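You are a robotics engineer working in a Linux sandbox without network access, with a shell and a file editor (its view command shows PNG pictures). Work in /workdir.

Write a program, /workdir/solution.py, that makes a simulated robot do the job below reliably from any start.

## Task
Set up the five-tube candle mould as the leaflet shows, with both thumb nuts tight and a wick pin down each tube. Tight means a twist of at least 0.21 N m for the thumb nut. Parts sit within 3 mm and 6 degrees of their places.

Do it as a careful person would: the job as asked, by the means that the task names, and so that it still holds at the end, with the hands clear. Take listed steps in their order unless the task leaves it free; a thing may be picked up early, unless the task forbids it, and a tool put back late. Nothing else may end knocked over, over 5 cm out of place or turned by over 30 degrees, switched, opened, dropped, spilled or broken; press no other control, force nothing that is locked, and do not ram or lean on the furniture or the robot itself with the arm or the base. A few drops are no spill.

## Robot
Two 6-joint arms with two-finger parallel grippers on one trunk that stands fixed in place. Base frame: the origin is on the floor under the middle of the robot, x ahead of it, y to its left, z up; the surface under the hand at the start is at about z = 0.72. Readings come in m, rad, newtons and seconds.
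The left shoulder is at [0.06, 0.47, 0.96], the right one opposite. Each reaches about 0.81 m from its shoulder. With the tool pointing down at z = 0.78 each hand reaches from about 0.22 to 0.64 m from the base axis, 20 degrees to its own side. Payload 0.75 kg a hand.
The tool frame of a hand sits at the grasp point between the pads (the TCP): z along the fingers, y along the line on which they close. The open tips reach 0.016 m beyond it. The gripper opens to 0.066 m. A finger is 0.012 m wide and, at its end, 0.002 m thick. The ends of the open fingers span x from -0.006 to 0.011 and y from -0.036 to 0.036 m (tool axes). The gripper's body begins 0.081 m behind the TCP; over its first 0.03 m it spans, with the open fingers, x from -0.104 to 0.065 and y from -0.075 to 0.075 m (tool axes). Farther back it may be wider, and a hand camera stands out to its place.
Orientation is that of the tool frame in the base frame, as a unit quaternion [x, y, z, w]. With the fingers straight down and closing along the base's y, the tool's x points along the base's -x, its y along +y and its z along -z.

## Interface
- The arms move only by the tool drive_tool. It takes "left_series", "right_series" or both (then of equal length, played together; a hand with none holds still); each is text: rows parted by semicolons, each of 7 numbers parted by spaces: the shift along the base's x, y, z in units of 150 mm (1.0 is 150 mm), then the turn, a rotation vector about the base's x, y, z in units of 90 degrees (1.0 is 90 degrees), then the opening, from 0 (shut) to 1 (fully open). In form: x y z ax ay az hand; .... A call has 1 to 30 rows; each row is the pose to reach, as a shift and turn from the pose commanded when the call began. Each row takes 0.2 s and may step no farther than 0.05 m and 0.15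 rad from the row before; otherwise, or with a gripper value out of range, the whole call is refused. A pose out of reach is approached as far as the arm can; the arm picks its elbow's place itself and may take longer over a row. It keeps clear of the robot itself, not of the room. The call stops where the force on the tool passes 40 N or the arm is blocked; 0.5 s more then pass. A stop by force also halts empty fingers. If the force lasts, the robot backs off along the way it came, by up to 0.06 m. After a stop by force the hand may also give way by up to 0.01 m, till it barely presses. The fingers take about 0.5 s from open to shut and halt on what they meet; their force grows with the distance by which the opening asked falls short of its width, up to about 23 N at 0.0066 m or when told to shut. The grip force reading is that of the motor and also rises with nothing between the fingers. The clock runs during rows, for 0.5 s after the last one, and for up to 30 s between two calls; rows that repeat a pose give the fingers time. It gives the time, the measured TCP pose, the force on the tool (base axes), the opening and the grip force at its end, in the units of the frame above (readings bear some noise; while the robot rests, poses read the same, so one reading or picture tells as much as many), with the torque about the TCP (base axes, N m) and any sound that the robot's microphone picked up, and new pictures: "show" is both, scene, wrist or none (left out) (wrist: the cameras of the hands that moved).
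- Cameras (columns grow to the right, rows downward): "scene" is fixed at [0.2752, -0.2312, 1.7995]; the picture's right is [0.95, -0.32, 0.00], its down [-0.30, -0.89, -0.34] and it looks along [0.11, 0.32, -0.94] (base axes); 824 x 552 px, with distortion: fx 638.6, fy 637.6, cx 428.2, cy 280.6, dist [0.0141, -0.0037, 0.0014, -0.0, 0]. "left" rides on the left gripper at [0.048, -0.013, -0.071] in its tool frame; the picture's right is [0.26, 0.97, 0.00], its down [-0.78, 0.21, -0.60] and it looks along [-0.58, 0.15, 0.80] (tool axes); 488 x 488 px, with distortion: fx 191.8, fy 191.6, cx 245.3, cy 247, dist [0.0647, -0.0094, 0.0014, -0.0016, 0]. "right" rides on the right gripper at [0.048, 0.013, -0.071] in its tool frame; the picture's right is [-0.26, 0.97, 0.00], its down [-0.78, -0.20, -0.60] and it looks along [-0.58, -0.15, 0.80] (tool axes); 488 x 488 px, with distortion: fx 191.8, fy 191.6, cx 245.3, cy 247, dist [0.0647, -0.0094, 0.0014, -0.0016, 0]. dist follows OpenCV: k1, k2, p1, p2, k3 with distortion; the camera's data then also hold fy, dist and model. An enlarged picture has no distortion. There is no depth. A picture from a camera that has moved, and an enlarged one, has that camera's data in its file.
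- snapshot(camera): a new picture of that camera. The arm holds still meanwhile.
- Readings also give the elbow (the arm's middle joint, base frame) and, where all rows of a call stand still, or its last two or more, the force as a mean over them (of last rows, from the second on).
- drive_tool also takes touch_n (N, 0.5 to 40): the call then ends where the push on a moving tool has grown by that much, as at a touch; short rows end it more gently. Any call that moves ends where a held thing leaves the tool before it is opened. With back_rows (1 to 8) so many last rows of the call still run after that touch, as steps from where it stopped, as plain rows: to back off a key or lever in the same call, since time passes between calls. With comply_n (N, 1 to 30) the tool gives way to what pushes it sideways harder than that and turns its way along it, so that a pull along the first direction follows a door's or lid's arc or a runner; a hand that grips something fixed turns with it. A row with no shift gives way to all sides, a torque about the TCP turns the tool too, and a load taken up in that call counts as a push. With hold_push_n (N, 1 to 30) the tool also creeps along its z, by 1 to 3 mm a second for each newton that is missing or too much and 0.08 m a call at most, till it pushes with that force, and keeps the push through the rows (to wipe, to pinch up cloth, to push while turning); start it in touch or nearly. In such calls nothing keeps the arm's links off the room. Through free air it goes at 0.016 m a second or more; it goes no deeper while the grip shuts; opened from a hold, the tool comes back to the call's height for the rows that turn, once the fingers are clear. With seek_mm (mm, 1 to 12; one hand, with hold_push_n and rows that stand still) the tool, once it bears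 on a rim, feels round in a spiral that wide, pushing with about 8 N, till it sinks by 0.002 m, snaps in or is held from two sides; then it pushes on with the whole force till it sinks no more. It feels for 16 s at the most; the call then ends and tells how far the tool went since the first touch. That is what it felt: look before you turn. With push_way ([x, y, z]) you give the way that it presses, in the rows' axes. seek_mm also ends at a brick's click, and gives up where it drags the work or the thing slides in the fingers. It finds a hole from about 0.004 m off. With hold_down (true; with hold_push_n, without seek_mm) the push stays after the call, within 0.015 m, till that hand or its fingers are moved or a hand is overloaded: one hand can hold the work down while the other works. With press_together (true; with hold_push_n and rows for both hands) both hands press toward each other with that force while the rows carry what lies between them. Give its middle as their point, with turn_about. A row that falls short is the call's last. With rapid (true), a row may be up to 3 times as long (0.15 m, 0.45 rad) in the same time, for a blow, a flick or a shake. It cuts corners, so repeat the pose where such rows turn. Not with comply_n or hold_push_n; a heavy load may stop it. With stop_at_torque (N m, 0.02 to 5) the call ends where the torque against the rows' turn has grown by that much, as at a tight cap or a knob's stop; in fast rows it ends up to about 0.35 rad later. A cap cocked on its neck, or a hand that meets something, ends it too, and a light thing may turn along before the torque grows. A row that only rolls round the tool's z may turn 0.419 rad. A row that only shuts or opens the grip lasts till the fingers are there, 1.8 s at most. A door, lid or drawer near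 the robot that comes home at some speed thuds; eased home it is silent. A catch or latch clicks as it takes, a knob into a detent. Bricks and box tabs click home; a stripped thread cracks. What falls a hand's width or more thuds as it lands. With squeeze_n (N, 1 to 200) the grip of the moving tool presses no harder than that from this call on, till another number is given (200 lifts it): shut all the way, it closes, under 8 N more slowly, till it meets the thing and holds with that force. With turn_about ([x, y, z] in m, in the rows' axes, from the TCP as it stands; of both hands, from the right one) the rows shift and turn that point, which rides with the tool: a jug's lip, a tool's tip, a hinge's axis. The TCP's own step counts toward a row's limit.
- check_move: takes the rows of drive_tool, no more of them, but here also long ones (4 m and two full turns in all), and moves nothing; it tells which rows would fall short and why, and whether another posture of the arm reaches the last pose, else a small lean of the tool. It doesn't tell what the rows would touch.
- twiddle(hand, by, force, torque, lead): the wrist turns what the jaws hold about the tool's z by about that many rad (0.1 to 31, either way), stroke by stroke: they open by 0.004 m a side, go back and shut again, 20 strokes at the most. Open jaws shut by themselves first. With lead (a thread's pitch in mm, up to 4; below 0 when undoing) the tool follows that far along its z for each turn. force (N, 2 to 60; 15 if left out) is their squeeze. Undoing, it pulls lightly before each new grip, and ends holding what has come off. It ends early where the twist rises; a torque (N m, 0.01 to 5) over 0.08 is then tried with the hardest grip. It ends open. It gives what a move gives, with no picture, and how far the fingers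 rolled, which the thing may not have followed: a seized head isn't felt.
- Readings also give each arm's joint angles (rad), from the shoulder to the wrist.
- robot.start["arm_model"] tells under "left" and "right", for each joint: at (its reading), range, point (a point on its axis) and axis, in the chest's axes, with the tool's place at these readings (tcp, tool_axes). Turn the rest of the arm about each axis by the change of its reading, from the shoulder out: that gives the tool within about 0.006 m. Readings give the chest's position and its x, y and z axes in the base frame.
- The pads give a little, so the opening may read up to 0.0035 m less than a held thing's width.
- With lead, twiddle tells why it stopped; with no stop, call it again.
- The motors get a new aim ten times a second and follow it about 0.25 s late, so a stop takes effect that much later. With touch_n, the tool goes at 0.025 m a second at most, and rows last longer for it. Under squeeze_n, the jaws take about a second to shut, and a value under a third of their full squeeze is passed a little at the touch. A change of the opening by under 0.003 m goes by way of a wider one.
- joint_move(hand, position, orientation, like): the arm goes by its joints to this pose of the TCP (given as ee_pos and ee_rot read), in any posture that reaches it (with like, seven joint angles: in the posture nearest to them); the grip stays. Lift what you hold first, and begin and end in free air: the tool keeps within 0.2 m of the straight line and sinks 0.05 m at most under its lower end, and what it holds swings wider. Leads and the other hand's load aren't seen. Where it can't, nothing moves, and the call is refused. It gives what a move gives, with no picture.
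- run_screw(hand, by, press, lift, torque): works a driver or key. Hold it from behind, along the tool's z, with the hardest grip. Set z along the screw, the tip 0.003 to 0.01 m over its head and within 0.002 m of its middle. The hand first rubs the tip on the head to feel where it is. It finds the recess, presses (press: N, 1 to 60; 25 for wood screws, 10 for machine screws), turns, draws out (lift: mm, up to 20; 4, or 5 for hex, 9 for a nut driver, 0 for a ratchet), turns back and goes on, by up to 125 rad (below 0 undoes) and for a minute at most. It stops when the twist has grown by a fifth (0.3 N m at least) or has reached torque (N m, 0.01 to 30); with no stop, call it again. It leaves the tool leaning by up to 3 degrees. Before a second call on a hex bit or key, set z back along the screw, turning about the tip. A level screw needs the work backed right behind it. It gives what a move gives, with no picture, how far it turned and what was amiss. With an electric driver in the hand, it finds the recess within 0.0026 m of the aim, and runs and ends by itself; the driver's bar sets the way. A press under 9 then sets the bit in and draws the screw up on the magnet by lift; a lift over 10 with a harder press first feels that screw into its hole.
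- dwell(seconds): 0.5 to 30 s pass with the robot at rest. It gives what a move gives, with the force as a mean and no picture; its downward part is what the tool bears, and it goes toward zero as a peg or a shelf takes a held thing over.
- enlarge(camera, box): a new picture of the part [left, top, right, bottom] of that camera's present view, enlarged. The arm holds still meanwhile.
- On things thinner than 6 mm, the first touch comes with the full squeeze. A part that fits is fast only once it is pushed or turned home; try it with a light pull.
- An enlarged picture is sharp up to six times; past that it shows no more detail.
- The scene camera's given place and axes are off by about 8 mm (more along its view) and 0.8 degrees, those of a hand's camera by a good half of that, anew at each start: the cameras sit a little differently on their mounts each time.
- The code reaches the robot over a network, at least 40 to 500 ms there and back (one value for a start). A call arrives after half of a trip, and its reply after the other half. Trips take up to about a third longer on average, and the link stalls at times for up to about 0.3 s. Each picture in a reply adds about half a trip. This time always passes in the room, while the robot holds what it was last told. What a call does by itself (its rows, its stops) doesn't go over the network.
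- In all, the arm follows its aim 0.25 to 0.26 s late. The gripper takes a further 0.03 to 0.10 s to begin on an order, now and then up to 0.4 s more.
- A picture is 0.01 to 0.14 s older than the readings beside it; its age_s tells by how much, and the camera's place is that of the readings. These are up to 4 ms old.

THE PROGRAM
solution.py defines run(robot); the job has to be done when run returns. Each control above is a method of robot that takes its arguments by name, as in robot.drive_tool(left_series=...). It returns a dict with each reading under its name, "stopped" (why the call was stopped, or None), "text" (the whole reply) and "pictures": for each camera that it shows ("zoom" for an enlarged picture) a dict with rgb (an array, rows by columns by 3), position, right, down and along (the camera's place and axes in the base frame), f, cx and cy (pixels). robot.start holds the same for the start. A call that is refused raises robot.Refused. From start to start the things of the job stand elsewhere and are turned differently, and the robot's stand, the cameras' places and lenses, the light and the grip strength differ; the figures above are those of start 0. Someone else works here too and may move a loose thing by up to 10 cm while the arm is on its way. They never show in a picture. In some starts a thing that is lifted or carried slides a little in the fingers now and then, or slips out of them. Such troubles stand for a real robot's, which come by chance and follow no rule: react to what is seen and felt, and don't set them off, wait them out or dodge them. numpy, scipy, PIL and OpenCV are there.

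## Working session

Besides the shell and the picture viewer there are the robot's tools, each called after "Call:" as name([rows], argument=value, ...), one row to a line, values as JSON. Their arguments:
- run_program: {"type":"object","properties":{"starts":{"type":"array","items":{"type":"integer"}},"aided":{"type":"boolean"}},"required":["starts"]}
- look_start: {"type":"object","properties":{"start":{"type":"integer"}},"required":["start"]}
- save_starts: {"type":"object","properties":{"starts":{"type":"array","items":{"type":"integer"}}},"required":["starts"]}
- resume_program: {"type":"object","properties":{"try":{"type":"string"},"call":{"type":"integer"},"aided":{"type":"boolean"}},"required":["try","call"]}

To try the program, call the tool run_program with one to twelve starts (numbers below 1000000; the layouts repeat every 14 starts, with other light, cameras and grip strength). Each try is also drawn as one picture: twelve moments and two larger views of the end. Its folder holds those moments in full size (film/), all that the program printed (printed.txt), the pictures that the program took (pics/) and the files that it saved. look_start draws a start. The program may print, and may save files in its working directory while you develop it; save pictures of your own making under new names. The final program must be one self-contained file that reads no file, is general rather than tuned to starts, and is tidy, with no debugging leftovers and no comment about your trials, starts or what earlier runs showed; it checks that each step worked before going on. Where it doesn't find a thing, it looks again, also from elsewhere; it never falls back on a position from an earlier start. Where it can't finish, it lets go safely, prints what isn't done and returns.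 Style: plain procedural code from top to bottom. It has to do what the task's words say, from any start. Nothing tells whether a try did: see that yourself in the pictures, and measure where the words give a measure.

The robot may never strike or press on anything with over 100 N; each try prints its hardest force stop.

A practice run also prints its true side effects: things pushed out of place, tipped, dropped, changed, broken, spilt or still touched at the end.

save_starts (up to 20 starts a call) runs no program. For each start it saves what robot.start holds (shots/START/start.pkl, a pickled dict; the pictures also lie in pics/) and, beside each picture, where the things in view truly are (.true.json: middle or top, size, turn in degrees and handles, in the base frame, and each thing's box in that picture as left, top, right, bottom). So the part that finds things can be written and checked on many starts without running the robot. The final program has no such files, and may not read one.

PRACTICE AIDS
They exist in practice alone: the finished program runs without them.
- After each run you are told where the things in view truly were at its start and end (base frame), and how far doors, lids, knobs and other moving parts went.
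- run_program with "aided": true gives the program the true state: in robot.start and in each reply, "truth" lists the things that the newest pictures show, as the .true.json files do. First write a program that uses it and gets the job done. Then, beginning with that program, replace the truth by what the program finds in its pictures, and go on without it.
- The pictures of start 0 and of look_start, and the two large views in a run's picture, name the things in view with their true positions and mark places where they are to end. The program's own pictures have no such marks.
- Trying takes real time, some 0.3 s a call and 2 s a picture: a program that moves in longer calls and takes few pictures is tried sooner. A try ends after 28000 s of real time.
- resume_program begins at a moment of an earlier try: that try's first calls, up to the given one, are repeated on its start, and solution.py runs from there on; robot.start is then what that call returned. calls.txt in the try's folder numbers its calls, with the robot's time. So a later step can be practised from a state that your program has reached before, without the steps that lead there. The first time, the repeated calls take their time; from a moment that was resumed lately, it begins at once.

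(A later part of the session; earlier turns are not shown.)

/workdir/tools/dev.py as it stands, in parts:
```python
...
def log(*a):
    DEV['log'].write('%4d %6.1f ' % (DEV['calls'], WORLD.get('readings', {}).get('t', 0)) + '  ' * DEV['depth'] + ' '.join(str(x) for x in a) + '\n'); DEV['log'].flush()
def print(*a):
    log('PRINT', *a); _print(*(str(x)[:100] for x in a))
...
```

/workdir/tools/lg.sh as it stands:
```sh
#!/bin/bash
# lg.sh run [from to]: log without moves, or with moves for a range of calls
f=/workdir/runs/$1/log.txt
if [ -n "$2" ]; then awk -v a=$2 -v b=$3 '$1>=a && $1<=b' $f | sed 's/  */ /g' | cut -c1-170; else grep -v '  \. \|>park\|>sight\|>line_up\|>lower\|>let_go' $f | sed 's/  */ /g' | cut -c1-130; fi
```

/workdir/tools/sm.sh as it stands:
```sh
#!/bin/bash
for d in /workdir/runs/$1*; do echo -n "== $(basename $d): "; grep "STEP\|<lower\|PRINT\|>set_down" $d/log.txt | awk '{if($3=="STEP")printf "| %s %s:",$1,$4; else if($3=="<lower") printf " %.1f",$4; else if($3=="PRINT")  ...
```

Call:
run_program(starts=[28,29,30,31,32,34,35,36,37,38,40,41], aided=true)

```text
start 28: the program ran to its end; ended at 254 s after 136 calls; force stops 0; side effects: tm seal0 is still touched; picture: runs/017_start28/film.png
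truly, at the start (base frame, m): mould base middle [0.51, 0.097, 0.794], turned -89.0 degrees; tip seal middle [0.51, 0.387, 0.735], turned 94.0 degrees; mould tube middle [0.714, 0.343, 0.76], turned -38.0 degrees; wick pin middle [0.524, -0.13, 0.785], turned -73.0 degrees; tip seal middle [0.25, 0.338, 0.735], turned 48.0 degrees; mould tube middle [0.699, 0.148, 0.76], turned 11.0 degrees; wick pin middle [0.539, -0.178, 0.785], turned -73.0 degrees; tip seal middle [0.521, 0.505, 0.735], turned -43.0 degrees; mould tube middle [0.383, 0.104, 0.76], turned 86.0 degrees; wick pin middle [0.554, -0.226, 0.785], turned -73.0 degrees; tip seal middle [0.696, 0.512, 0.735], turned 121.0 degrees; mould tube middle [0.421, 0.162, 0.76], turned -114.0 degrees; wick pin middle [0.579, -0.139, 0.785], turned -73.0 degrees; tip seal middle [0.315, 0.288, 0.735], turned -57.0 degrees; mould tube middle [0.392, 0.255, 0.76], turned 150.0 degrees; wick pin middle [0.594, -0.187, 0.785], turned -73.0 degrees
truly, at the end (base frame, m): mould base middle [0.51, 0.097, 0.794], turned -89.0 degrees; tip seal middle [0.509, 0.098, 0.751], turned -135.0 degrees; mould tube middle [0.714, 0.343, 0.76], turned -38.0 degrees; wick pin middle [0.524, -0.13, 0.785], turned -73.0 degrees; tip seal middle [0.25, 0.338, 0.735], turned 48.0 degrees; mould tube middle [0.699, 0.148, 0.76], turned 11.0 degrees; wick pin middle [0.539, -0.178, 0.785], turned -73.0 degrees; tip seal middle [0.51, 0.137, 0.745], turned 178.0 degrees; mould tube middle [0.383, 0.104, 0.76], turned 86.0 degrees; wick pin middle [0.554, -0.226, 0.785], turned -73.0 degrees; tip seal middle [0.696, 0.512, 0.735], turned 121.0 degrees; mould tube middle [0.421, 0.162, 0.76], turned -114.0 degrees; wick pin middle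 [0.579, -0.139, 0.785], turned -73.0 degrees; tip seal middle [0.315, 0.288, 0.735], turned -57.0 degrees; mould tube middle [0.392, 0.255, 0.76], turned 150.0 degrees; wick pin middle [0.594, -0.187, 0.785], turned -73.0 degrees
Trouble: the left hand does not get to its place
real 338 cpu 40 sim 254

start 29: the program ran to its end; ended at 807 s after 493 calls; force stops 0; side effects: none; picture: runs/017_start29/film.png
truly, at the start (base frame, m): mould base middle [0.341, 0.014, 0.794], turned -98.0 degrees; tip seal middle [0.43, 0.258, 0.735], turned -178.0 degrees; mould tube middle [0.392, 0.485, 0.76], turned -25.0 degrees; wick pin middle [0.442, -0.114, 0.785], turned -79.0 degrees; tip seal middle [0.464, 0.339, 0.735], turned 92.0 degrees; mould tube middle [0.467, 0.075, 0.76], turned -100.0 degrees; wick pin middle [0.452, -0.164, 0.785], turned -79.0 degrees; tip seal middle [0.666, 0.382, 0.735], turned -15.0 degrees; mould tube middle [0.285, 0.288, 0.76], turned 0.0 degrees; wick pin middle [0.461, -0.213, 0.785], turned -79.0 degrees; tip seal middle [0.246, 0.15, 0.735], turned 163.0 degrees; mould tube middle [0.498, 0.475, 0.76], turned 56.0 degrees; wick pin middle [0.496, -0.13, 0.785], turned -79.0 degrees; tip seal middle [0.459, 0.198, 0.735], turned -1.0 degrees; mould tube middle [0.366, 0.374, 0.76], turned 149.0 degrees; wick pin middle [0.505, -0.179, 0.785], turned -79.0 degrees
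truly, at the end (base frame, m): mould base middle [0.341, 0.014, 0.794], turned -98.0 degrees; tip seal middle [0.341, 0.014, 0.745], turned 152.0 degrees; mould tube middle [0.353, 0.093, 0.788], turned -102.0 degrees; wick pin middle [0.442, -0.114, 0.785], turned -79.0 degrees; tip seal middle [0.347, 0.053, 0.745], turned 53.0 degrees; mould tube middle [0.33, -0.065, 0.788], turned -149.0 degrees; wick pin middle [0.452, -0.164, 0.785], turned -79.0 degrees; tip seal middle [0.353, 0.093, 0.745], turned 27.0 degrees; mould tube middle [0.335, -0.026, 0.788], turned 125.0 degrees; wick pin middle [0.461, -0.213, 0.785], turned -79.0 degrees; tip seal middle [0.33, -0.065, 0.745], turned -142.0 degrees; mould tube middle [0.347, 0.053, 0.788], turned -23.0 degrees; wick pin middle [0.496, -0.13, 0.785], turned -79.0 degrees; tip seal middle [0.335, -0.026, 0.745], turned 120.0 degrees; mould tube middle [0.342, 0.014, 0.788], turned 109.0 degrees; wick pin middle [0.505, -0.179, 0.785], turned -79.0 degrees
Trouble: the left arm was stopped: stopped in row 8 (left hand): the held thing left the tool; the commanded 
real 896 cpu 80 sim 807

start 30: the program ran to its end; ended at 1394 s after 852 calls; force stops 0; side effects: tm pin0 is still touched; picture: runs/017_start30/film.png
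truly, at the start (base frame, m): mould base middle [0.278, 0.247, 0.794], turned -65.0 degrees; tip seal middle [0.295, 0.446, 0.735], turned 103.0 degrees; mould tube middle [0.239, 0.44, 0.76], turned 149.0 degrees; wick pin middle [0.548, -0.108, 0.785], turned -103.0 degrees; tip seal middle [0.457, 0.431, 0.735], turned -123.0 degrees; mould tube middle [0.421, 0.177, 0.76], turned 15.0 degrees; wick pin middle [0.537, -0.157, 0.785], turned -103.0 degrees; tip seal middle [0.367, 0.006, 0.735], turned -11.0 degrees; mould tube middle [0.721, 0.376, 0.76], turned 177.0 degrees; wick pin middle [0.526, -0.206, 0.785], turned -103.0 degrees; tip seal middle [0.626, 0.15, 0.735], turned -8.0 degrees; mould tube middle [0.425, 0.367, 0.76], turned 27.0 degrees; wick pin middle [0.591, -0.144, 0.785], turned -103.0 degrees; tip seal middle [0.488, 0.525, 0.735], turned -126.0 degrees; mould tube middle [0.41, 0.307, 0.76], turned 13.0 degrees; wick pin middle [0.58, -0.193, 0.785], turned -103.0 degrees
truly, at the end (base frame, m): mould base middle [0.274, 0.246, 0.794], turned -67.0 degrees; tip seal middle [0.258, 0.283, 0.745], turned 66.0 degrees; mould tube middle [0.242, 0.319, 0.788], turned 111.0 degrees; wick pin middle [0.243, 0.324, 0.939], turned 161.0 degrees; tip seal middle [0.274, 0.246, 0.745], turned -158.0 degrees; mould tube middle [0.305, 0.172, 0.788], turned -4.0 degrees; wick pin middle [0.537, -0.157, 0.785], turned -103.0 degrees; tip seal middle [0.305, 0.173, 0.745], turned -69.0 degrees; mould tube middle [0.258, 0.283, 0.788], turned -69.0 degrees; wick pin middle [0.526, -0.206, 0.785], turned -103.0 degrees; tip seal middle [0.289, 0.209, 0.745], turned -54.0 degrees; mould tube middle [0.273, 0.246, 0.788], turned -2.0 degrees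; wick pin middle [0.591, -0.144, 0.785], turned -103.0 degrees; tip seal middle [0.242, 0.32, 0.745], turned 177.0 degrees; mould tube middle [0.289, 0.209, 0.788], turned -3.0 degrees; wick pin middle [0.58, -0.193, 0.785], turned -103.0 degrees
Trouble: the mould is not where it was
real 1728 cpu 78 sim 1393

start 31: the program ran to its end; ended at 2571 s after 1419 calls; force stops 0; side effects: none; picture: runs/017_start31/film.png
truly, at the start (base frame, m): mould base middle [0.438, -0.042, 0.794], turned -92.0 degrees; tip seal middle [0.472, 0.287, 0.735], turned -177.0 degrees; mould tube middle [0.297, 0.032, 0.76], turned -34.0 degrees; wick pin middle [0.496, -0.253, 0.785], turned -59.0 degrees; tip seal middle [0.24, 0.032, 0.735], turned -28.0 degrees; mould tube middle [0.449, 0.211, 0.76], turned 138.0 degrees; wick pin middle [0.522, -0.296, 0.785], turned -59.0 degrees; tip seal middle [0.259, 0.117, 0.735], turned 75.0 degrees; mould tube middle [0.685, 0.277, 0.76], turned -177.0 degrees; wick pin middle [0.547, -0.339, 0.785], turned -59.0 degrees; tip seal middle [0.653, 0.36, 0.735], turned 20.0 degrees; mould tube middle [0.538, 0.216, 0.764], turned -37.0 degrees; wick pin middle [0.552, -0.249, 0.785], turned -59.0 degrees; tip seal middle [0.395, 0.331, 0.735], turned 113.0 degrees; mould tube middle [0.465, 0.358, 0.76], turned 135.0 degrees; wick pin middle [0.578, -0.292, 0.785], turned -59.0 degrees
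truly, at the end (base frame, m): mould base middle [0.44, -0.049, 0.794], turned -94.0 degrees; tip seal middle [0.44, -0.05, 0.745], turned 137.0 degrees; mould tube middle [0.433, -0.129, 0.788], turned -19.0 degrees; wick pin middle [0.439, -0.009, 0.89], turned 159.0 degrees; tip seal middle [0.433, -0.129, 0.745], turned 85.0 degrees; mould tube middle [0.437, -0.09, 0.788], turned -173.0 degrees; wick pin middle [0.521, -0.296, 0.785], turned -60.0 degrees; tip seal middle [0.437, -0.09, 0.745], turned 174.0 degrees; mould tube middle [0.443, -0.01, 0.788], turned 128.0 degrees; wick pin middle [0.545, -0.339, 0.785], turned -60.0 degrees; tip seal middle [0.446, 0.03, 0.745], turned 39.0 degrees; mould tube middle [0.44, -0.05, 0.788], turned -63.0 degrees; wick pin middle [0.552, -0.249, 0.785], turned -60.0 degrees; tip seal middle [0.443, -0.01, 0.745], turned 40.0 degrees; mould tube middle [0.446, 0.03, 0.788], turned 75.0 degrees; pouring trough middle [0.44, -0.049, 0.834], turned -94.0 degrees
Trouble: the nut binds on its thread
Trouble: the nut binds on its thread
Trouble: the nut binds on its thread
Trouble: the nut binds on its thread
Trouble: the pin does not sit in its place
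real 2748 cpu 111 sim 2569

start 32: the program ran to its end; ended at 1952 s after 1048 calls; force stops 0; side effects: none; picture: runs/017_start32/film.png
truly, at the start (base frame, m): mould base middle [0.342, 0.101, 0.794], turned 120.0 degrees; tip seal middle [0.679, 0.368, 0.735], turned 83.0 degrees; mould tube middle [0.375, 0.284, 0.76], turned -39.0 degrees; wick pin middle [0.468, -0.195, 0.785], turned -75.0 degrees; tip seal middle [0.429, 0.451, 0.735], turned 73.0 degrees; mould tube middle [0.482, 0.241, 0.76], turned -53.0 degrees; wick pin middle [0.481, -0.243, 0.785], turned -75.0 degrees; tip seal middle [0.362, 0.356, 0.735], turned -170.0 degrees; mould tube middle [0.534, 0.426, 0.76], turned -101.0 degrees; wick pin middle [0.495, -0.291, 0.785], turned -75.0 degrees; tip seal middle [0.285, 0.385, 0.735], turned 118.0 degrees; mould tube middle [0.447, 0.321, 0.76], turned 92.0 degrees; wick pin middle [0.523, -0.206, 0.785], turned -75.0 degrees; tip seal middle [0.414, 0.393, 0.735], turned 56.0 degrees; mould tube middle [0.473, 0.39, 0.76], turned -159.0 degrees; wick pin middle [0.536, -0.254, 0.785], turned -75.0 degrees
truly, at the end (base frame, m): mould base middle [0.342, 0.102, 0.794], turned 119.0 degrees; tip seal middle [0.362, 0.067, 0.745], turned 62.0 degrees; mould tube middle [0.362, 0.066, 0.788], turned -60.0 degrees; wick pin middle [0.5, -0.188, 0.785], turned -113.0 degrees; tip seal middle [0.304, 0.171, 0.745], turned -37.0 degrees; mould tube middle [0.381, 0.032, 0.788], turned -72.0 degrees; wick pin middle [0.502, -0.24, 0.785], turned -100.0 degrees; tip seal middle [0.382, 0.032, 0.745], turned -123.0 degrees; mould tube middle [0.304, 0.171, 0.788], turned -155.0 degrees; wick pin middle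 [0.502, -0.29, 0.785], turned -61.0 degrees; tip seal middle [0.343, 0.102, 0.745], turned 88.0 degrees; mould tube middle [0.342, 0.101, 0.788], turned 60.0 degrees; wick pin middle [0.55, -0.214, 0.785], turned -96.0 degrees; tip seal middle [0.323, 0.137, 0.745], turned 15.0 degrees; mould tube middle [0.323, 0.137, 0.788], turned 161.0 degrees; wick pin middle [0.547, -0.266, 0.788], turned -110.0 degrees
Trouble: the nut binds on its thread
Trouble: the right arm was stopped: stopped in row 5 (right hand): the held thing left the tool; the commande
real 2187 cpu 133 sim 1952

start 34: the program ran to its end; ended at 852 s after 537 calls; force stops 0; side effects: tm bar is still touched; picture: runs/017_start34/film.png
truly, at the start (base frame, m): mould base middle [0.454, 0.072, 0.794], turned -93.0 degrees; tip seal middle [0.328, 0.092, 0.735], turned -3.0 degrees; mould tube middle [0.432, 0.475, 0.76], turned 9.0 degrees; wick pin middle [0.577, -0.145, 0.785], turned -110.0 degrees; tip seal middle [0.462, 0.322, 0.735], turned 121.0 degrees; mould tube middle [0.46, 0.387, 0.76], turned -73.0 degrees; wick pin middle [0.56, -0.192, 0.785], turned -110.0 degrees; tip seal middle [0.297, 0.186, 0.735], turned 107.0 degrees; mould tube middle [0.369, -0.029, 0.76], turned -162.0 degrees; wick pin middle [0.543, -0.239, 0.785], turned -110.0 degrees; tip seal middle [0.343, 0.34, 0.735], turned 21.0 degrees; mould tube middle [0.655, 0.282, 0.76], turned 90.0 degrees; wick pin middle [0.616, -0.186, 0.785], turned -110.0 degrees; tip seal middle [0.396, 0.268, 0.735], turned 55.0 degrees; mould tube middle [0.322, 0.237, 0.76], turned -127.0 degrees; wick pin middle [0.599, -0.233, 0.785], turned -110.0 degrees
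truly, at the end (base frame, m): mould base middle [0.454, 0.072, 0.794], turned -92.0 degrees; tip seal middle [0.45, -0.008, 0.745], turned 104.0 degrees; mould tube middle [0.457, 0.152, 0.788], turned -60.0 degrees; wick pin middle [0.577, -0.145, 0.785], turned -110.0 degrees; tip seal middle [0.458, 0.152, 0.745], turned 20.0 degrees; mould tube middle [0.456, 0.112, 0.788], turned -105.0 degrees; wick pin middle [0.56, -0.192, 0.785], turned -110.0 degrees; tip seal middle [0.452, 0.033, 0.745], turned -94.0 degrees; mould tube middle [0.45, -0.008, 0.788], turned -146.0 degrees; wick pin middle [0.543, -0.239, 0.785], turned -110.0 degrees; tip seal middle [0.456, 0.112, 0.745], turned -30.0 degrees; mould tube middle [0.454, 0.072, 0.788], turned 16.0 degrees; wick pin middle [0.616, -0.186, 0.785], turned -110.0 degrees; tip seal middle [0.454, 0.072, 0.745], turned 25.0 degrees; mould tube middle [0.452, 0.033, 0.788], turned -139.0 degrees; wick pin middle [0.599, -0.233, 0.785], turned -110.0 degrees
Trouble: the seal is not where it was
Trouble: the left arm is held back
Trouble: the left arm is held back
Trouble: the left arm is held back
real 986 cpu 122 sim 852

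start 35: the program ran to its end; ended at 472 s after 274 calls; force stops 0; side effects: none; picture: runs/017_start35/film.png
truly, at the start (base frame, m): mould base middle [0.333, -0.079, 0.794], turned -60.0 degrees; tip seal middle [0.307, 0.254, 0.735], turned 48.0 degrees; mould tube middle [0.606, 0.334, 0.76], turned -163.0 degrees; wick pin middle [0.499, -0.219, 0.785], turned -97.0 degrees; tip seal middle [0.265, 0.336, 0.735], turned -6.0 degrees; mould tube middle [0.423, 0.113, 0.76], turned -15.0 degrees; wick pin middle [0.493, -0.268, 0.785], turned -97.0 degrees; tip seal middle [0.341, 0.109, 0.735], turned 95.0 degrees; mould tube middle [0.554, 0.386, 0.76], turned 88.0 degrees; wick pin middle [0.486, -0.318, 0.785], turned -97.0 degrees; tip seal middle [0.467, 0.294, 0.735], turned -28.0 degrees; mould tube middle [0.455, 0.188, 0.76], turned -174.0 degrees; wick pin middle [0.545, -0.25, 0.785], turned -97.0 degrees; tip seal middle [0.238, 0.142, 0.735], turned 179.0 degrees; mould tube middle [0.391, 0.23, 0.76], turned -125.0 degrees; wick pin middle [0.539, -0.299, 0.785], turned -97.0 degrees
truly, at the end (base frame, m): mould base middle [0.334, -0.08, 0.794], turned -60.0 degrees; tip seal middle [0.334, -0.08, 0.745], turned 8.0 degrees; mould tube middle [0.606, 0.334, 0.76], turned -163.0 degrees; wick pin middle [0.499, -0.219, 0.785], turned -97.0 degrees; tip seal middle [0.294, -0.011, 0.745], turned -46.0 degrees; mould tube middle [0.423, 0.113, 0.76], turned -15.0 degrees; wick pin middle [0.493, -0.268, 0.785], turned -97.0 degrees; tip seal middle [0.374, -0.149, 0.745], turned -37.0 degrees; mould tube middle [0.554, 0.386, 0.76], turned 88.0 degrees; wick pin middle [0.486, -0.318, 0.785], turned -97.0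 degrees; tip seal middle [0.314, -0.046, 0.745], turned -39.0 degrees; mould tube middle [0.455, 0.188, 0.76], turned -174.0 degrees; wick pin middle [0.545, -0.25, 0.785], turned -97.0 degrees; tip seal middle [0.354, -0.115, 0.745], turned -92.0 degrees; mould tube middle [0.391, 0.23, 0.76], turned -125.0 degrees; wick pin middle [0.539, -0.299, 0.785], turned -97.0 degrees
Trouble: the right arm was stopped: stopped in row 8 (right hand): the held thing left the tool; the commande
real 520 cpu 58 sim 472

start 36: the program ran to its end; ended at 556 s after 318 calls; force stops 0; side effects: tm tube0 is still touched; picture: runs/017_start36/film.png
truly, at the start (base frame, m): mould base middle [0.451, 0.001, 0.794], turned -87.0 degrees; tip seal middle [0.584, 0.373, 0.735], turned -39.0 degrees; mould tube middle [0.282, 0.3, 0.76], turned -22.0 degrees; wick pin middle [0.586, -0.22, 0.785], turned -99.0 degrees; tip seal middle [0.406, 0.3, 0.735], turned 180.0 degrees; mould tube middle [0.737, 0.284, 0.76], turned 24.0 degrees; wick pin middle [0.578, -0.27, 0.785], turned -99.0 degrees; tip seal middle [0.32, 0.238, 0.735], turned 17.0 degrees; mould tube middle [0.364, -0.039, 0.76], turned 37.0 degrees; wick pin middle [0.571, -0.319, 0.785], turned -99.0 degrees; tip seal middle [0.254, 0.042, 0.735], turned -154.0 degrees; mould tube middle [0.45, 0.205, 0.76], turned 146.0 degrees; wick pin middle [0.632, -0.253, 0.785], turned -99.0 degrees; tip seal middle [0.442, 0.401, 0.735], turned -91.0 degrees; mould tube middle [0.505, 0.196, 0.76], turned 168.0 degrees; wick pin middle [0.624, -0.302, 0.785], turned -99.0 degrees
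truly, at the end (base frame, m): mould base middle [0.451, 0.001, 0.794], turned -87.0 degrees; tip seal middle [0.448, 0.04, 0.745], turned -75.0 degrees; mould tube middle [0.446, 0.08, 0.8], turned -89.0 degrees; wick pin middle [0.586, -0.22, 0.785], turned -99.0 degrees; tip seal middle [0.451, 0.0, 0.745], turned -156.0 degrees; mould tube middle [0.737, 0.284, 0.76], turned 24.0 degrees; wick pin middle [0.578, -0.27, 0.785], turned -99.0 degrees; tip seal middle [0.453, -0.04, 0.745], turned -109.0 degrees; mould tube middle [0.364, -0.039, 0.76], turned 37.0 degrees; wick pin middle [0.571, -0.319, 0.785], turned -99.0 degrees; tip seal middle [0.456, -0.079, 0.745], turned 20.0 degrees; mould tube middle [0.45, 0.205, 0.76], turned 146.0 degrees; wick pin middle [0.632, -0.253, 0.785], turned -99.0 degrees; tip seal middle [0.445, 0.081, 0.745], turned 116.0 degrees; mould tube middle [0.505, 0.196, 0.76], turned 168.0 degrees; wick pin middle [0.624, -0.302, 0.785], turned -99.0 degrees
Trouble: the left hand does not get to its place
real 567 cpu 69 sim 556

start 37: the program ran to its end; ended at 370 s after 204 calls; force stops 0; side effects: none; picture: runs/017_start37/film.png
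truly, at the start (base frame, m): mould base middle [0.356, -0.069, 0.794], turned -89.0 degrees; tip seal middle [0.665, 0.209, 0.735], turned 40.0 degrees; mould tube middle [0.407, 0.305, 0.76], turned -23.0 degrees; wick pin middle [0.415, -0.309, 0.785], turned -96.0 degrees; tip seal middle [0.466, 0.282, 0.735], turned 176.0 degrees; mould tube middle [0.464, 0.079, 0.76], turned 88.0 degrees; wick pin middle [0.409, -0.359, 0.785], turned -96.0 degrees; tip seal middle [0.338, 0.143, 0.735], turned 177.0 degrees; mould tube middle [0.455, -0.038, 0.76], turned 133.0 degrees; wick pin middle [0.404, -0.409, 0.785], turned -96.0 degrees; tip seal middle [0.399, 0.163, 0.735], turned 95.0 degrees; mould tube middle [0.566, 0.302, 0.76], turned -135.0 degrees; wick pin middle [0.462, -0.34, 0.785], turned -96.0 degrees; tip seal middle [0.47, 0.164, 0.735], turned -133.0 degrees; mould tube middle [0.529, 0.251, 0.76], turned 62.0 degrees; wick pin middle [0.456, -0.389, 0.785], turned -96.0 degrees
truly, at the end (base frame, m): mould base middle [0.356, -0.069, 0.794], turned -89.0 degrees; tip seal middle [0.665, 0.209, 0.735], turned 40.0 degrees; mould tube middle [0.407, 0.305, 0.76], turned -23.0 degrees; wick pin middle [0.415, -0.309, 0.785], turned -96.0 degrees; tip seal middle [0.354, 0.011, 0.745], turned -24.0 degrees; mould tube middle [0.464, 0.079, 0.76], turned 88.0 degrees; wick pin middle [0.409, -0.359, 0.785], turned -96.0 degrees; tip seal middle [0.338, 0.143, 0.735], turned 177.0 degrees; mould tube middle [0.455, -0.038, 0.76], turned 133.0 degrees; wick pin middle [0.404, -0.409, 0.785], turned -96.0 degrees; tip seal middle [0.477, 0.208, 0.735], turned 92.0 degrees; mould tube middle [0.566, 0.302, 0.76], turned -135.0 degrees; wick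 pin middle [0.462, -0.34, 0.785], turned -96.0 degrees; tip seal middle [0.356, -0.07, 0.745], turned -146.0 degrees; mould tube middle [0.529, 0.251, 0.76], turned 62.0 degrees; wick pin middle [0.456, -0.389, 0.785], turned -96.0 degrees
Trouble: the seal is not where it was
Trouble: the seal is not where it was
Trouble: the seal is not where it was
Trouble: the seal is not where it was
Trouble: the seal is not where it was
real 444 cpu 55 sim 370

start 38: the program ran to its end; ended at 395 s after 230 calls; force stops 0; side effects: none; picture: runs/017_start38/film.png
truly, at the start (base frame, m): mould base middle [0.387, 0.059, 0.794], turned -104.0 degrees; tip seal middle [0.248, 0.239, 0.735], turned -176.0 degrees; mould tube middle [0.475, 0.472, 0.76], turned -102.0 degrees; wick pin middle [0.516, -0.123, 0.785], turned -96.0 degrees; tip seal middle [0.395, 0.283, 0.735], turned -102.0 degrees; mould tube middle [0.603, 0.484, 0.76], turned 137.0 degrees; wick pin middle [0.512, -0.172, 0.785], turned -96.0 degrees; tip seal middle [0.455, 0.247, 0.735], turned 67.0 degrees; mould tube middle [0.74, 0.332, 0.76], turned -45.0 degrees; wick pin middle [0.507, -0.222, 0.785], turned -96.0 degrees; tip seal middle [0.401, 0.409, 0.735], turned -166.0 degrees; mould tube middle [0.542, 0.348, 0.764], turned 67.0 degrees; wick pin middle [0.564, -0.152, 0.785], turned -96.0 degrees; tip seal middle [0.739, 0.265, 0.735], turned -89.0 degrees; mould tube middle [0.332, 0.351, 0.76], turned 41.0 degrees; wick pin middle [0.559, -0.202, 0.785], turned -96.0 degrees
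truly, at the end (base frame, m): mould base middle [0.387, 0.059, 0.794], turned -104.0 degrees; tip seal middle [0.367, -0.019, 0.745], turned -39.0 degrees; mould tube middle [0.475, 0.472, 0.76], turned -102.0 degrees; wick pin middle [0.516, -0.123, 0.785], turned -96.0 degrees; tip seal middle [0.397, 0.097, 0.745], turned -117.0 degrees; mould tube middle [0.603, 0.484, 0.76], turned 137.0 degrees; wick pin middle [0.512, -0.172, 0.785], turned -96.0 degrees; tip seal middle [0.377, 0.02, 0.745], turned -98.0 degrees; mould tube middle [0.74, 0.332, 0.76], turned -45.0 degrees; wick pin middle [0.507, -0.222, 0.785], turned -96.0 degrees; tip seal middle [0.407, 0.136, 0.745], turned 90.0 degrees; mould tube middle [0.542, 0.348, 0.764], turned 67.0 degrees; wick pin middle [0.564, -0.152, 0.785], turned -96.0 degrees; tip seal middle [0.739, 0.265, 0.735], turned -89.0 degrees; mould tube middle [0.332, 0.351, 0.76], turned 41.0 degrees; wick pin middle [0.559, -0.202, 0.785], turned -96.0 degrees
Trouble: no hand can bring the seal to its place
Trouble: no hand can bring the seal to its place
Trouble: no hand can bring the seal to its place
Trouble: no hand can bring the seal to its place
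Trouble: no hand can bring the seal to its place
real 500 cpu 69 sim 368

start 40: the program ran to its end; ended at 319 s after 173 calls; force stops 0; side effects: tm seal3 is still touched; picture: runs/017_start40/film.png
truly, at the start (base frame, m): mould base middle [0.46, 0.059, 0.794], turned -91.0 degrees; tip seal middle [0.439, 0.496, 0.735], turned 3.0 degrees; mould tube middle [0.27, 0.109, 0.76], turned -166.0 degrees; wick pin middle [0.517, -0.19, 0.785], turned -66.0 degrees; tip seal middle [0.338, 0.138, 0.735], turned -5.0 degrees; mould tube middle [0.441, 0.344, 0.76], turned -107.0 degrees; wick pin middle [0.538, -0.235, 0.785], turned -66.0 degrees; tip seal middle [0.345, 0.213, 0.735], turned -52.0 degrees; mould tube middle [0.296, -0.011, 0.76], turned -3.0 degrees; wick pin middle [0.558, -0.281, 0.785], turned -66.0 degrees; mould tube middle [0.357, 0.374, 0.76], turned 97.0 degrees; wick pin middle [0.573, -0.192, 0.785], turned -66.0 degrees; tip seal middle [0.439, 0.416, 0.735], turned -99.0 degrees; mould tube middle [0.289, 0.057, 0.76], turned -62.0 degrees; wick pin middle [0.593, -0.238, 0.785], turned -66.0 degrees; pouring trough middle [0.543, 0.06, 0.731], turned -90.0 degrees
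truly, at the end (base frame, m): mould base middle [0.46, 0.059, 0.794], turned -91.0 degrees; tip seal middle [0.461, 0.099, 0.745], turned -31.0 degrees; mould tube middle [0.27, 0.109, 0.76], turned -166.0 degrees; wick pin middle [0.517, -0.19, 0.785], turned -66.0 degrees; tip seal middle [0.338, 0.138, 0.735], turned -5.0 degrees; mould tube middle [0.441, 0.344, 0.76], turned -107.0 degrees; wick pin middle [0.538, -0.235, 0.785], turned -66.0 degrees; tip seal middle [0.271, 0.271, 0.735], turned -46.0 degrees; mould tube middle [0.296, -0.011, 0.76], turned -3.0 degrees; wick pin middle [0.558, -0.281, 0.785], turned -66.0 degrees; tip seal middle [0.459, 0.019, 0.752], turned 58.0 degrees; mould tube middle [0.357, 0.374, 0.76], turned 97.0 degrees; wick pin middle [0.573, -0.192, 0.785], turned -66.0 degrees; tip seal middle [0.46, 0.059, 0.745], turned -119.0 degrees; mould tube middle [0.289, 0.057, 0.76], turned -62.0 degrees; wick pin middle [0.593, -0.238, 0.785], turned -66.0 degrees
Trouble: the seal is not where it was
Trouble: the left hand does not get to its place
real 390 cpu 48 sim 318

start 41: the program ran to its end; ended at 348 s after 179 calls; force stops 0; side effects: none; picture: runs/017_start41/film.png
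truly, at the start (base frame, m): mould base middle [0.44, 0.106, 0.794], turned -97.0 degrees; tip seal middle [0.661, 0.431, 0.735], turned -25.0 degrees; mould tube middle [0.268, 0.359, 0.76], turned -126.0 degrees; wick pin middle [0.531, -0.133, 0.785], turned -72.0 degrees; tip seal middle [0.352, 0.26, 0.735], turned 103.0 degrees; mould tube middle [0.297, 0.265, 0.76], turned 147.0 degrees; wick pin middle [0.547, -0.181, 0.785], turned -72.0 degrees; tip seal middle [0.29, 0.072, 0.735], turned 123.0 degrees; mould tube middle [0.482, 0.413, 0.76], turned 100.0 degrees; wick pin middle [0.562, -0.229, 0.785], turned -72.0 degrees; tip seal middle [0.239, 0.31, 0.735], turned 78.0 degrees; mould tube middle [0.434, 0.353, 0.76], turned 175.0 degrees; wick pin middle [0.587, -0.142, 0.785], turned -72.0 degrees; tip seal middle [0.455, 0.523, 0.735], turned 161.0 degrees; mould tube middle [0.739, 0.46, 0.76], turned -75.0 degrees; wick pin middle [0.602, -0.19, 0.785], turned -72.0 degrees
truly, at the end (base frame, m): mould base middle [0.44, 0.106, 0.794], turned -97.0 degrees; tip seal middle [0.445, 0.146, 0.745], turned -92.0 degrees; mould tube middle [0.268, 0.359, 0.76], turned -126.0 degrees; wick pin middle [0.531, -0.133, 0.785], turned -72.0 degrees; tip seal middle [0.435, 0.066, 0.745], turned 45.0 degrees; mould tube middle [0.297, 0.265, 0.76], turned 147.0 degrees; wick pin middle [0.547, -0.181, 0.785], turned -72.0 degrees; tip seal middle [0.216, 0.119, 0.735], turned 117.0 degrees; mould tube middle [0.482, 0.413, 0.76], turned 100.0 degrees; wick pin middle [0.562, -0.229, 0.785], turned -72.0 degrees; tip seal middle [0.239, 0.31, 0.735], turned 78.0 degrees; mould tube middle [0.434, 0.353, 0.76], turned 175.0 degrees; wick pin middle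 [0.587, -0.142, 0.785], turned -72.0 degrees; tip seal middle [0.455, 0.523, 0.735], turned 161.0 degrees; mould tube middle [0.739, 0.46, 0.76], turned -75.0 degrees; wick pin middle [0.602, -0.19, 0.785], turned -72.0 degrees
Trouble: the seal is not where it was
Trouble: the seal is not where it was
Trouble: the seal is not where it was
Trouble: the seal is not where it was
Trouble: the seal is not where it was
real 424 cpu 58 sim 347
```

```bash
cd /workdir; tools/sm.sh 017; tools/lg.sh 017_start28 100 136 | cut -c1-120 | grep -v THING
```

```text
== 017_start28: | 61 seal: -1.3| 96 seal: !
== 017_start29: | 61 seal: -0.1| 93 seal: -0.1| 126 seal: -0.5| 155 seal: -0.1| 189 seal: -0.5 (down) 1.5| 248 tube: -0.1| 280 tube: -0.1| 319 tube: 0.4| 357 tube: 1.5| 398 tube: 0.4| 440 trough: 1.1| 479 bar: !
== 017_start30: | 61 seal: -1.5| 90 seal: -0.9| 121 seal: -1.4| 150 seal: 0.4| 180 seal: 1.2| 212 tube: -1.1| 242 tube: -0.4| 276 tube: -0.2| 305 tube: -0.2| 334 tube: -0.4| 364 trough: 0.5| 402 bar: 0.8| 440 nut: 0.2| 609 nut: 5.9 0.4| 833 pin: !
== 017_start31: | 60 seal: -0.3| 97 seal: 5.7 5.7 2.2| 164 seal: -0.8| 193 seal: -0.3| 227 seal: (down) 0.1| 251 seal: -0.8 (down) 0.1| 311 tube: -1.7| 345 tube: -0.8| 390 tube: -0.8| 426 tube: 12.3 1.1| 479 tube: 11.0 -0.1| 530 trough: 0.9| 572 bar: 1.0| 613 nut: 1.2| 784 nut: 4.9 -0.7 !| 1011 nut: !| 1095 nut: !| 1174 nut: !| 1250 nut:| 1322 pin: -0.2| 1369 pin: 108.0 82.7 !
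== 017_start32: | 61 seal: -1.0| 93 seal: -1.1| 121 seal: -0.8| 150 seal: -0.1| 180 seal: 7.7 -0.7| 222 tube: -0.5| 257 tube: -0.3| 288 tube: -0.8| 318 tube: 0.1| 353 tube: 0.0| 390 trough: 1.0| 427 bar: (down) -0.8| 452 bar: -0.0| 486 nut: -0.9 !| 833 nut:| 859 nut: -1.3| 1035 pin: !
== 017_start34: | 60 seal: !| 75 seal: 0.1| 104 seal: 0.1| 141 seal: -0.2| 175 seal: -0.3| 207 seal: -0.9 ! ! (down) 0.4| 304 tube: -0.3| 339 tube: 0.4| 371 tube: 0.1| 406 tube: -1.1| 444 tube: -0.5| 475 trough: -0.1| 519 bar: !
== 017_start35: | 61 seal: -0.9| 96 seal: 0.7| 133 seal: 1.3| 165 seal: 0.6| 200 seal: 7.1 -1.2 (down) !
== 017_start36: | 62 seal: -0.5| 102 seal: 0.1| 134 seal: -0.7| 171 seal: -0.0| 204 seal: -0.4 (down) -0.7 (down) -0.3| 285 tube: !
== 017_start37: | 60 seal: 4.3 -1.9| 114 seal: -0.1| 144 seal: !| 159 seal: !| 173 seal: !| 187 seal: !| 201 seal: !
== 017_start38: | 59 seal: 0.3| 92 seal: -0.3| 131 seal: 0.2| 161 seal: 0.3| 195 seal: !| 206 seal: !| 214 seal: !| 222 seal: !| 230 seal: !
== 017_start40: | 60 seal: -0.3| 95 seal: -0.6| 126 seal: !| 141 seal: !
== 017_start41: | 59 seal: -0.7| 89 seal: -1.2| 119 seal: !| 134 seal: !| 148 seal: !| 162 seal: !| 176 seal: !
 100 209.1 fit f029 score 0.62 n 139 d [ 1.4 0.1 -1.5 -0. -0. 0. ]
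 101 211.1 . dr l [523.9 383.2 766.7] e [-0.3 0.3 -1. ] [0.1 0.3 0.2] F [-9. 1. 3.] Mz 0.03 g 40.7 f 0 
 102 211.1 fit f030 score 0.55 n 130 d [ 0.1 -0.3 -0.3 -0. 0. -0. ]
 102 211.1 >line_up left [524.4 382.7 745.5]/6 ([ 3. 0. 10.]) 0 1.00
 103 212.9 . dr l [523.9 382.7 754.8] e [-0.5 0. -0.7] [0.2 0.2 0.1] F [-3. 0. 3.] Mz 0.03 g 40.7 f 0 
 104 214.6 . dr l [524.1 382.7 746.9] e [ 0.2 -0. 0.9] [-0. -0. -0.2] F [-9. 1. 2.] Mz 0.07 g 40.7 f 0 
 105 215.4 . dr l [524.3 382.3 745.6] e [ 0.2 -0.3 -0.2] [-0. -0.1 -0. ] F [-8. 2. 3.] Mz 0.06 g 40.7 f 0 
 106 216.7 . dr l [524.5 382.3 745.5] e [ 0.4 -0.3 -0.3] [-0. -0.1 -0. ] F [-8. 2. 3.] Mz 0.06 g 24.4 f 33 
 107 218.6 . dr l [525.4 382.1 769.6] e [ 1. -0.5 -0.9] [ 0.1 -0.2 -0.2] F [10. -2. -4.] Mz -0.08 g 24.4 f 33 
 107 218.6 >sight_held left
 108 218.6 fit f031 score 0.65 n 102 d [-0.1 -0.1 0.2 -0. -0. -0. ]
 108 218.6 >set_in left 0
 109 221.4 . dr l [523.8 383.8 920.2] e [-1.7 1.7 -1.1] [-0.2 0.1 0.1] F [-0. 0. -5.] Mz -0.01 g 24.4 f 33 
 110 227.1 . dr l [512.8 96. 921.6] e [-0.9 -0.7 0.4] [ 0. 0.1 -0. ] F [-13. 10. -2.] Mz -0.12 g 24.4 f 33 
 110 227.1 >sight_held left
 111 227.1 fit f032 score 0.60 n 104 d [-0. -0.1 0. -0.1 0.1 0. ]
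 111 227.1 >sight_seat left 0 [513.7 96.7 757.8]/6
 112 229.9 . dr l [514.4 96.3 788.7] e [ 0.7 -0.4 2. ] [-0.2 -0.1 0. ] F [-1. 1. 2.] Mz -0.02 g 24.4 f 33 
 112 229.9 >sight_mould left [515.8 93.3 739.4]/0
 113 229.9 fit f033 score 0.62 n 147 d [ 0.6 0.2 -0.2 0. -0. 0. ]
 113 229.9 >sight_held left
 114 229.9 fit f034 score 0.64 n 103 d [-0. 0. 0.1 0. -0. -0. ]
 114 229.9 >line_up left [513.4 97.3 757.4]/6 [[ 1.33 -0.16 25.43]] 9.50 0.50
 115 232.1 . dr l [514.1 97.7 777.4] e [0.6 0.3 0.5] [ 0. -0.1 -0. ] F [ 1. -0. 3.] Mz 0.01 g 24.4 f 33 
 116 233.9 . dr l [512.7 97.6 766.7] e [-0.9 0.2 -1. ] [-0.1 0.1 0.1] F [-0. -0. 3.] Mz 0.04 g 24.4 f 33 
 117 234.8 . dr l [512.6 97.7 766.1] e [-0.7 0.3 -0.6] [0.1 0.2 0. ] F [-4. 3. 2.] Mz 0.08 g 24.4 f 33 
 118 235.7 . dr l [511.9 98.1 764.3] e [-1.4 0.6 -1.9] [ 0.2 0.4 -0. ] F [-10. 7. 2.] Mz 0.04 g 24.4 f 33 
 119 237.2 . dr l [515.5 97.7 777. ] e [2.1 0.3 0.2] [ 0.1 -0.4 -0.1] F [ 4. -1. -5.] Mz 0.04 g 24.4 f 33 
 120 238.2 . dr l [513.4 95.9 774.7] e [-0. -1.4 1.8] [-0.5 -0.1 0.1] F [2. 0. 3.] Mz 0.05 g 24.4 f 33 
 121 239.7 . dr l [512.5 96.8 768.8] e [-0.8 -0.3 0.3] [-0. 0.1 -0.1] F [ 1. -1. 2.] Mz 0.07 g 24.4 f 33 
 122 240.5 . dr l [512.3 97. 767.1] e [-0.9 -0.2 -0.8] [-0.1 0.3 0.1] F [-2. 1. 2.] Mz 0.15 g 24.4 f 33 
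 123 241.4 . dr l [513.6 98.1 766.7] e [ 0.5 0.8 -0.4] [ 0.3 -0.2 -0.1] F [-3. 2. 2.] Mz 0.05 g 24.4 f 33 
 124 242.3 . dr l [513.2 98. 766.2] e [-0.1 0.6 -0.6] [ 0.3 -0. -0.1] F [-8. 6. 2.] Mz 0.0 g 24.4 f 33 
 125 243.3 . dr l [513.3 96.3 766.3] e [-0. -1.1 0.1] [-0.3 -0. 0.1] F [ 1. -1. 1.] Mz 0.01 g 24.4 f 33 
 126 244.2 . dr l [511.8 98.3 764.8] e [-1.5 1.2 -1.3] [ 0.4 0.4 -0.1] F [-10. 7. 2.] Mz 0.05 g 24.4 f 33 
 127 245.1 . dr l [514.6 96.8 764.2] e [ 1.5 -0.6 -0.8] [-0.2 -0.5 -0.1] F [ 6. -4. 1.] Mz -0.1 g 24.4 f 33 
 128 246.5 . dr l [513. 96.9 777.9] e [-0.4 -0.5 1. ] [0.1 0.3 0.3] F [-0. 0. -5.] Mz -0.08 g 24.4 f 33 
 129 248.2 . dr l [514.5 96.5 770.5] e [ 1.1 -0.6 2.9] [-0.3 -0.2 -0. ] F [-1. 0. 3.] Mz 0.08 g 24.4 f 32 
 130 249.1 . dr l [514.8 97.6 768.4] e [1.1 0.5 0.1] [ 0. -0.4 -0.1] F [-0. 0. 2.] Mz 0.08 g 24.4 f 33 
 131 250.0 . dr l [512.8 98.7 766.4] e [-0.9 1.4 -1.9] [ 0.4 0.3 -0.1] F [-6. 5. 3.] Mz 0.06 g 24.4 f 33 
 132 250.9 . dr l [511.5 97.5 765.3] e [-1.9 -0.1 -1.3] [-0.1 0.6 -0. ] F [-9. 6. 3.] Mz 0.07 g 24.4 f 33 
 133 251.7 . dr l [513. 98. 764.6] e [-0.2 0.7 -0.7] [0.2 0.2 0. ] F [-9. 5. 3.] Mz 0.02 g 24.4 f 33 
 134 252.6 . dr l [514.8 96.4 764.6] e [ 1.3 -1. -0.1] [-0.3 -0.4 0. ] F [ 1. -1. 2.] Mz -0.02 g 24.4 f 33 
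 135 253.5 . dr l [514.5 96.9 764.5] e [ 0.7 -0.4 -0. ] [-0.2 -0.2 0. ] F [ 3. -4. 1.] Mz 0.07 g 24.4 f 33 
 136 254.4 . dr l [513.3 97.9 762.9] e [-0.5 0.6 -1.5] [0. 0. 0.] F [ 5. -3. 1.] Mz 0.05 g 24.4 f 33 
 136 254.4 PRINT Trouble: the left hand does not get to its place
 136 254.4 CAL left [ 2.51 0.45 -0.68 -5.29 -2.59 2.28] [-1.52 0.23 7.17 0.43 0.22 -0. ]
 136 254.4 CAL right [-0.63 -0.52 0.04 0.79 -0.26 -2.62] [-1.19 0.97 3.61 0.13 0.27 0.2 ]
```

```bash
cd /workdir && cat > /tmp/a.py <<'E'
import re,glob,numpy as np
np.set_printoptions(precision=2,suppress=True)
P=[];Q=[]
for f in sorted(glob.glob('runs/017*/log.txt')):
    prev=[];inl=False;t0=0;E=[]
    for l in open(f):
        if '>' in l or '<' in l: inl='>line_up' in l; prev=[]
        m=re.search(r'(\d+\.\d) +\. dr \w \[(.*?)\] e \[(.*?)\] \[(.*?)\]',l)
        if not m: continue
        t=float(m[1]); p,e,r=(np.array(m[i].split(),float) for i in (2,3,4))
        if inl and t-t0<1.25 and prev and abs(p[2]-prev[-1][0][2])<3:
            cmd=p-e-prev[-1][0]; E.append(np.r_[e,r])
            P.append(np.r_[e,r,cmd,prev[-1][1],prev[-1][2]])
            if len(prev)>1: Q.append(np.r_[r,prev[-1][2],prev[-2][2],cmd])
        prev.append((p,e,r)); t0=t
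    print(f[5:16],len(E),np.std(E,0),np.mean(E,0)[2].round(2))
P=np.array(P); Q=np.array(Q)
for i in range(2):
    A=np.c_[P[:,6+i],P[:,9+i],P[:,12+1-i]*(3.5 if i else -3.5)]; x=np.linalg.lstsq(A,P[:,i],rcond=None)[0]; print('e',i,'~ cmd, e_prev, rot_prev',x,P[:,i].std(),(P[:,i]-A@x).std())
for i in range(3):
    A=Q[:,[3+i,6+i]]; x=np.linalg.lstsq(A,Q[:,i],rcond=None)[0]; print('r',i,x,Q[:,i].std(),(Q[:,i]-A@x).std())
n=np.linalg.norm(P[:,6:8],axis=1)
for a,b in((0,.15),(.15,.5),(.5,.8),(.8,1.2),(1.2,4)): k=(n>=a)&(n<b); print(a,b,k.sum(),P[k,:6].std(0))
E
python3 /tmp/a.py
```

```text
017_start28 21 [0.93 0.72 0.89 0.24 0.29 0.08] -0.63
017_start29 64 [0.8  0.71 0.85 0.22 0.21 0.13] -0.42
017_start30 162 [0.69 0.7  1.08 0.16 0.19 0.19] -0.13
017_start31 210 [0.76 0.71 1.41 0.21 0.21 0.12] 0.23
017_start32 147 [0.58 0.59 1.11 0.2  0.16 0.14] 0.3
017_start34 53 [0.69 0.52 0.97 0.18 0.18 0.13] -0.22
017_start35 37 [0.84 0.98 0.67 0.28 0.25 0.21] -0.34
017_start36 35 [0.82 0.67 0.74 0.19 0.22 0.17] -0.33
017_start37 9 [0.9  0.74 0.79 0.25 0.23 0.19] -0.2
017_start38 17 [0.6  0.72 0.54 0.2  0.19 0.09] -0.58
017_start40 17 [0.97 1.04 1.24 0.33 0.23 0.09] -0.21
017_start41 6 [0.29 0.48 0.42 0.11 0.1  0.07] -0.32
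e 0 ~ cmd, e_prev, rot_prev [ 0.    0.23 -0.28] 0.7311862140279037 0.7104269666344578
e 1 ~ cmd, e_prev, rot_prev [-0.09  0.17 -0.31] 0.7030763852807854 0.6771380354728286
r 0 [ 0.01 -0.1 ] 0.20470463838515482 0.20270227219540865
r 1 [-0.02 -0.16] 0.1993904764529849 0.19411625192253218
r 2 [ 0. -0.] 0.15019084329377216 0.14951212257116836
0 0.15 164 [0.31 0.3  0.77 0.1  0.08 0.07]
0.15 0.5 57 [0.66 0.69 1.02 0.19 0.19 0.16]
0.5 0.8 165 [0.64 0.69 0.81 0.22 0.2  0.14]
0.8 1.2 167 [0.7  0.71 0.77 0.21 0.21 0.12]
1.2 4 222 [0.96 0.89 1.37 0.25 0.25 0.2 ]
```

```bash
cd /workdir && tools/lg.sh 017_start37 144 162 | cut -c1-130; tools/lg.sh 017_start41 119 137 | cut -c1-130; grep THING runs/017_start41/log.txt | grep "seal\|base"| sed 's/  */ /g'; grep THING runs/017_start37/log.txt | grep "seal\|base" | sed 's/  */ /g'
```

```text
 144 269.1 fit f037 score 0.78 n 114 d [ 2.1 -0. -0.3 -0.1 -0.1 -0. ]
 144 269.1 STEP seal
 144 269.1 >take left seal@[396. 162. 719.] [394.4 161.9 745.9]/24
 144 269.1 >park right
 145 272.3 . dr l [342.2 5.6 912.6] e [-0.3 -1.2 1.5] [-0.2 -0.5 0.2] F [-0. 1. -5.] Mz 0.03 g 40.4 f 0 
 146 278.4 . dr l [394.6 161.3 913.4] e [ 0.2 -0.6 0.4] [ 0.3 -0.2 -0.8] F [ 6. -8. -1.] Mz -0.01 g 40.4 f 0 
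 147 280.5 . dr l [393.2 162.3 796.7] e [-1.2 0.4 0.8] [-0.4 0.1 0.3] F [-1. -2. 3.] Mz 0.01 g 40.4 f 0 
 148 280.5 fit f038 score 0.00 n 131 d [ 1.6 -0.7 0.1 0. 0. 0. ]
 148 280.5 PRINT Trouble: the seal is not where it was
 148 280.5 >survey
 148 280.5 >park left
 149 283.1 . dr l [394.5 163.7 910.4] e [ 1.3 1.4 -2.7] [ 0.6 -0.1 0.2] F [-0. -1. -5.] Mz 0.02 g 40.4 f 0 
 150 287.2 . dr l [ 60.4 197.9 1003.3] e [ 0.4 -2.1 3.3] [-0.5 0.1 0.2] F [ 1. -6. 1.] Mz 0.03 g 40.4 f 0 
 150 287.2 >park right
 159 287.2 STEP seal
 159 287.2 >take left seal@[662. 206. 719.] [660.9 206.1 746. ]/24
 159 287.2 >park right
 160 299.5 . dr l [660.6 207.2 911.5] e [-0.3 1.1 -1.4] [ 0. 0.3 -0.2] F [-15. 6. -1.] Mz -0.01 g 40.4 f 0 
 161 301.7 . dr l [661.3 206.6 794.4] e [ 0.4 0.5 -1.7] [ 0. 0.3 -0.2] F [-2. 1. 2.] Mz -0.04 g 40.4 f 0 
 162 301.7 fit f039 score 0.00 n 0 d [ 0. 0. 0. -0. -0. 0.]
 162 301.7 PRINT Trouble: the seal is not where it was
 162 301.7 >survey
 162 301.7 >park left
 119 243.0 fit f035 score 0.74 n 99 d [ 0.2 0.2 0.1 -0. 0.2 -0. ]
 119 243.0 STEP seal
 119 243.0 >take left seal@[286. 70. 721.] [286.2 63.1 744.8]/24
 119 243.0 >park right
 120 247.4 . dr l [440. 145.2 910.6] e [-2. 1.8 -3. ] [0.3 0.6 0.3] F [-0. 1. -6.] Mz -0.04 g 40.4 f 0 
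 121 250.2 . dr l [286. 61.6 914.4] e [-0.1 -1.6 2.2] [-0.4 0.1 -0.5] F [-6. 14. -1.] Mz -0.06 g 40.4 f 0 
 122 252.5 . dr l [286.2 60.7 796.7] e [ 0. -2.4 1.9] [-0.5 -0. -0.2] F [ 1. -2. 4.] Mz -0.04 g 40.4 f 0 
 123 252.5 fit f036 score 0.00 n 110 d [ 0. 0. 0. -0. 0. 0.]
 123 252.5 PRINT Trouble: the seal is not where it was
 123 252.5 >survey
 123 252.5 >park left
 124 255.4 . dr l [286.1 62.7 909.6] e [-0.1 2. -2.6] [0.6 0.2 0.2] F [-1. 2. -5.] Mz 0.09 g 40.4 f 0 
 125 258.8 . dr l [ 61.1 198.8 1002.4] e [ 1.1 -1.2 2.4] [-0.4 -0.4 -0.1] F [ 1. -7. 3.] Mz -0.14 g 40.4 f 0 
 125 258.8 >park right
 134 258.8 STEP seal
 134 258.8 >take left seal@[455. 520. 720.] [457.8 519. 745.8]/0
 134 258.8 >park right
 135 272.5 . dr l [456.3 519.1 911. ] e [-1.5 0.2 -1. ] [-0.2 0.2 0.1] F [-8. -2. -1.] Mz 0.1 g 40.4 f 0 
 136 274.7 . dr l [460.7 519.7 797.1] e [2.8 0.7 1.2] [-0.1 -0.2 -0.1] F [2. 0. 3.] Mz 0.0 g 40.4 f 0 
 137 274.7 fit f037 score 0.00 n 0 d [ 0. 0. 0. -0. 0. -0.]
 137 274.7 PRINT Trouble: the seal is not where it was
 137 274.7 >survey
 137 274.7 >park left
 179 346.9 THING base 0 [436.1 103.9 721.8 0. 0. 82.5] [0. 0. 0. 0. 0. 0.]
 179 346.9 THING seal 40 [442.1 142.8 730.8 -0.4 -0.1 -67.2] [ 39.4 -0.9 10. -0.5 0.2 -149.7]
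 179 346.9 THING seal -40 [431.1 63.9 731.8 -0.2 -0.1 -57.5] [ -40.3 -0.3 10. -0.3 0.1 -140. ]
 179 346.9 THING seal None [455.2 520.5 720.3 0. 0. 0. ] 
 179 346.9 THING seal None [236.8 308.8 720.3 -0. -0.1 -0. ] 
 179 346.9 THING seal None [454.8 520.7 721.7 -0. -0. 0. ] 
 204 370.0 THING base 0 [352. -70.9 719.4 0. 0. 91.3] [0. 0. 0. 0. 0. 0.]
 204 370.0 THING seal None [662.2 205.7 719.4 -0. -0. 0. ] 
 204 370.0 THING seal 0 [352.2 -71.8 729.4 -0.3 -0.3 -8.4] [ -0.9 -0.2 10. -0.5 0. -99.7]
 204 370.0 THING seal 80 [349.8 9. 729. -0.5 0.1 161.2] [79.9 0.4 10. -0.2 0.3 69.9]
 204 370.0 THING seal None [334.5 141.7 719.1 0. 0. -0. ] 
 204 370.0 THING seal None [660.8 205.5 722.5 0. -0. 0. ] 
```

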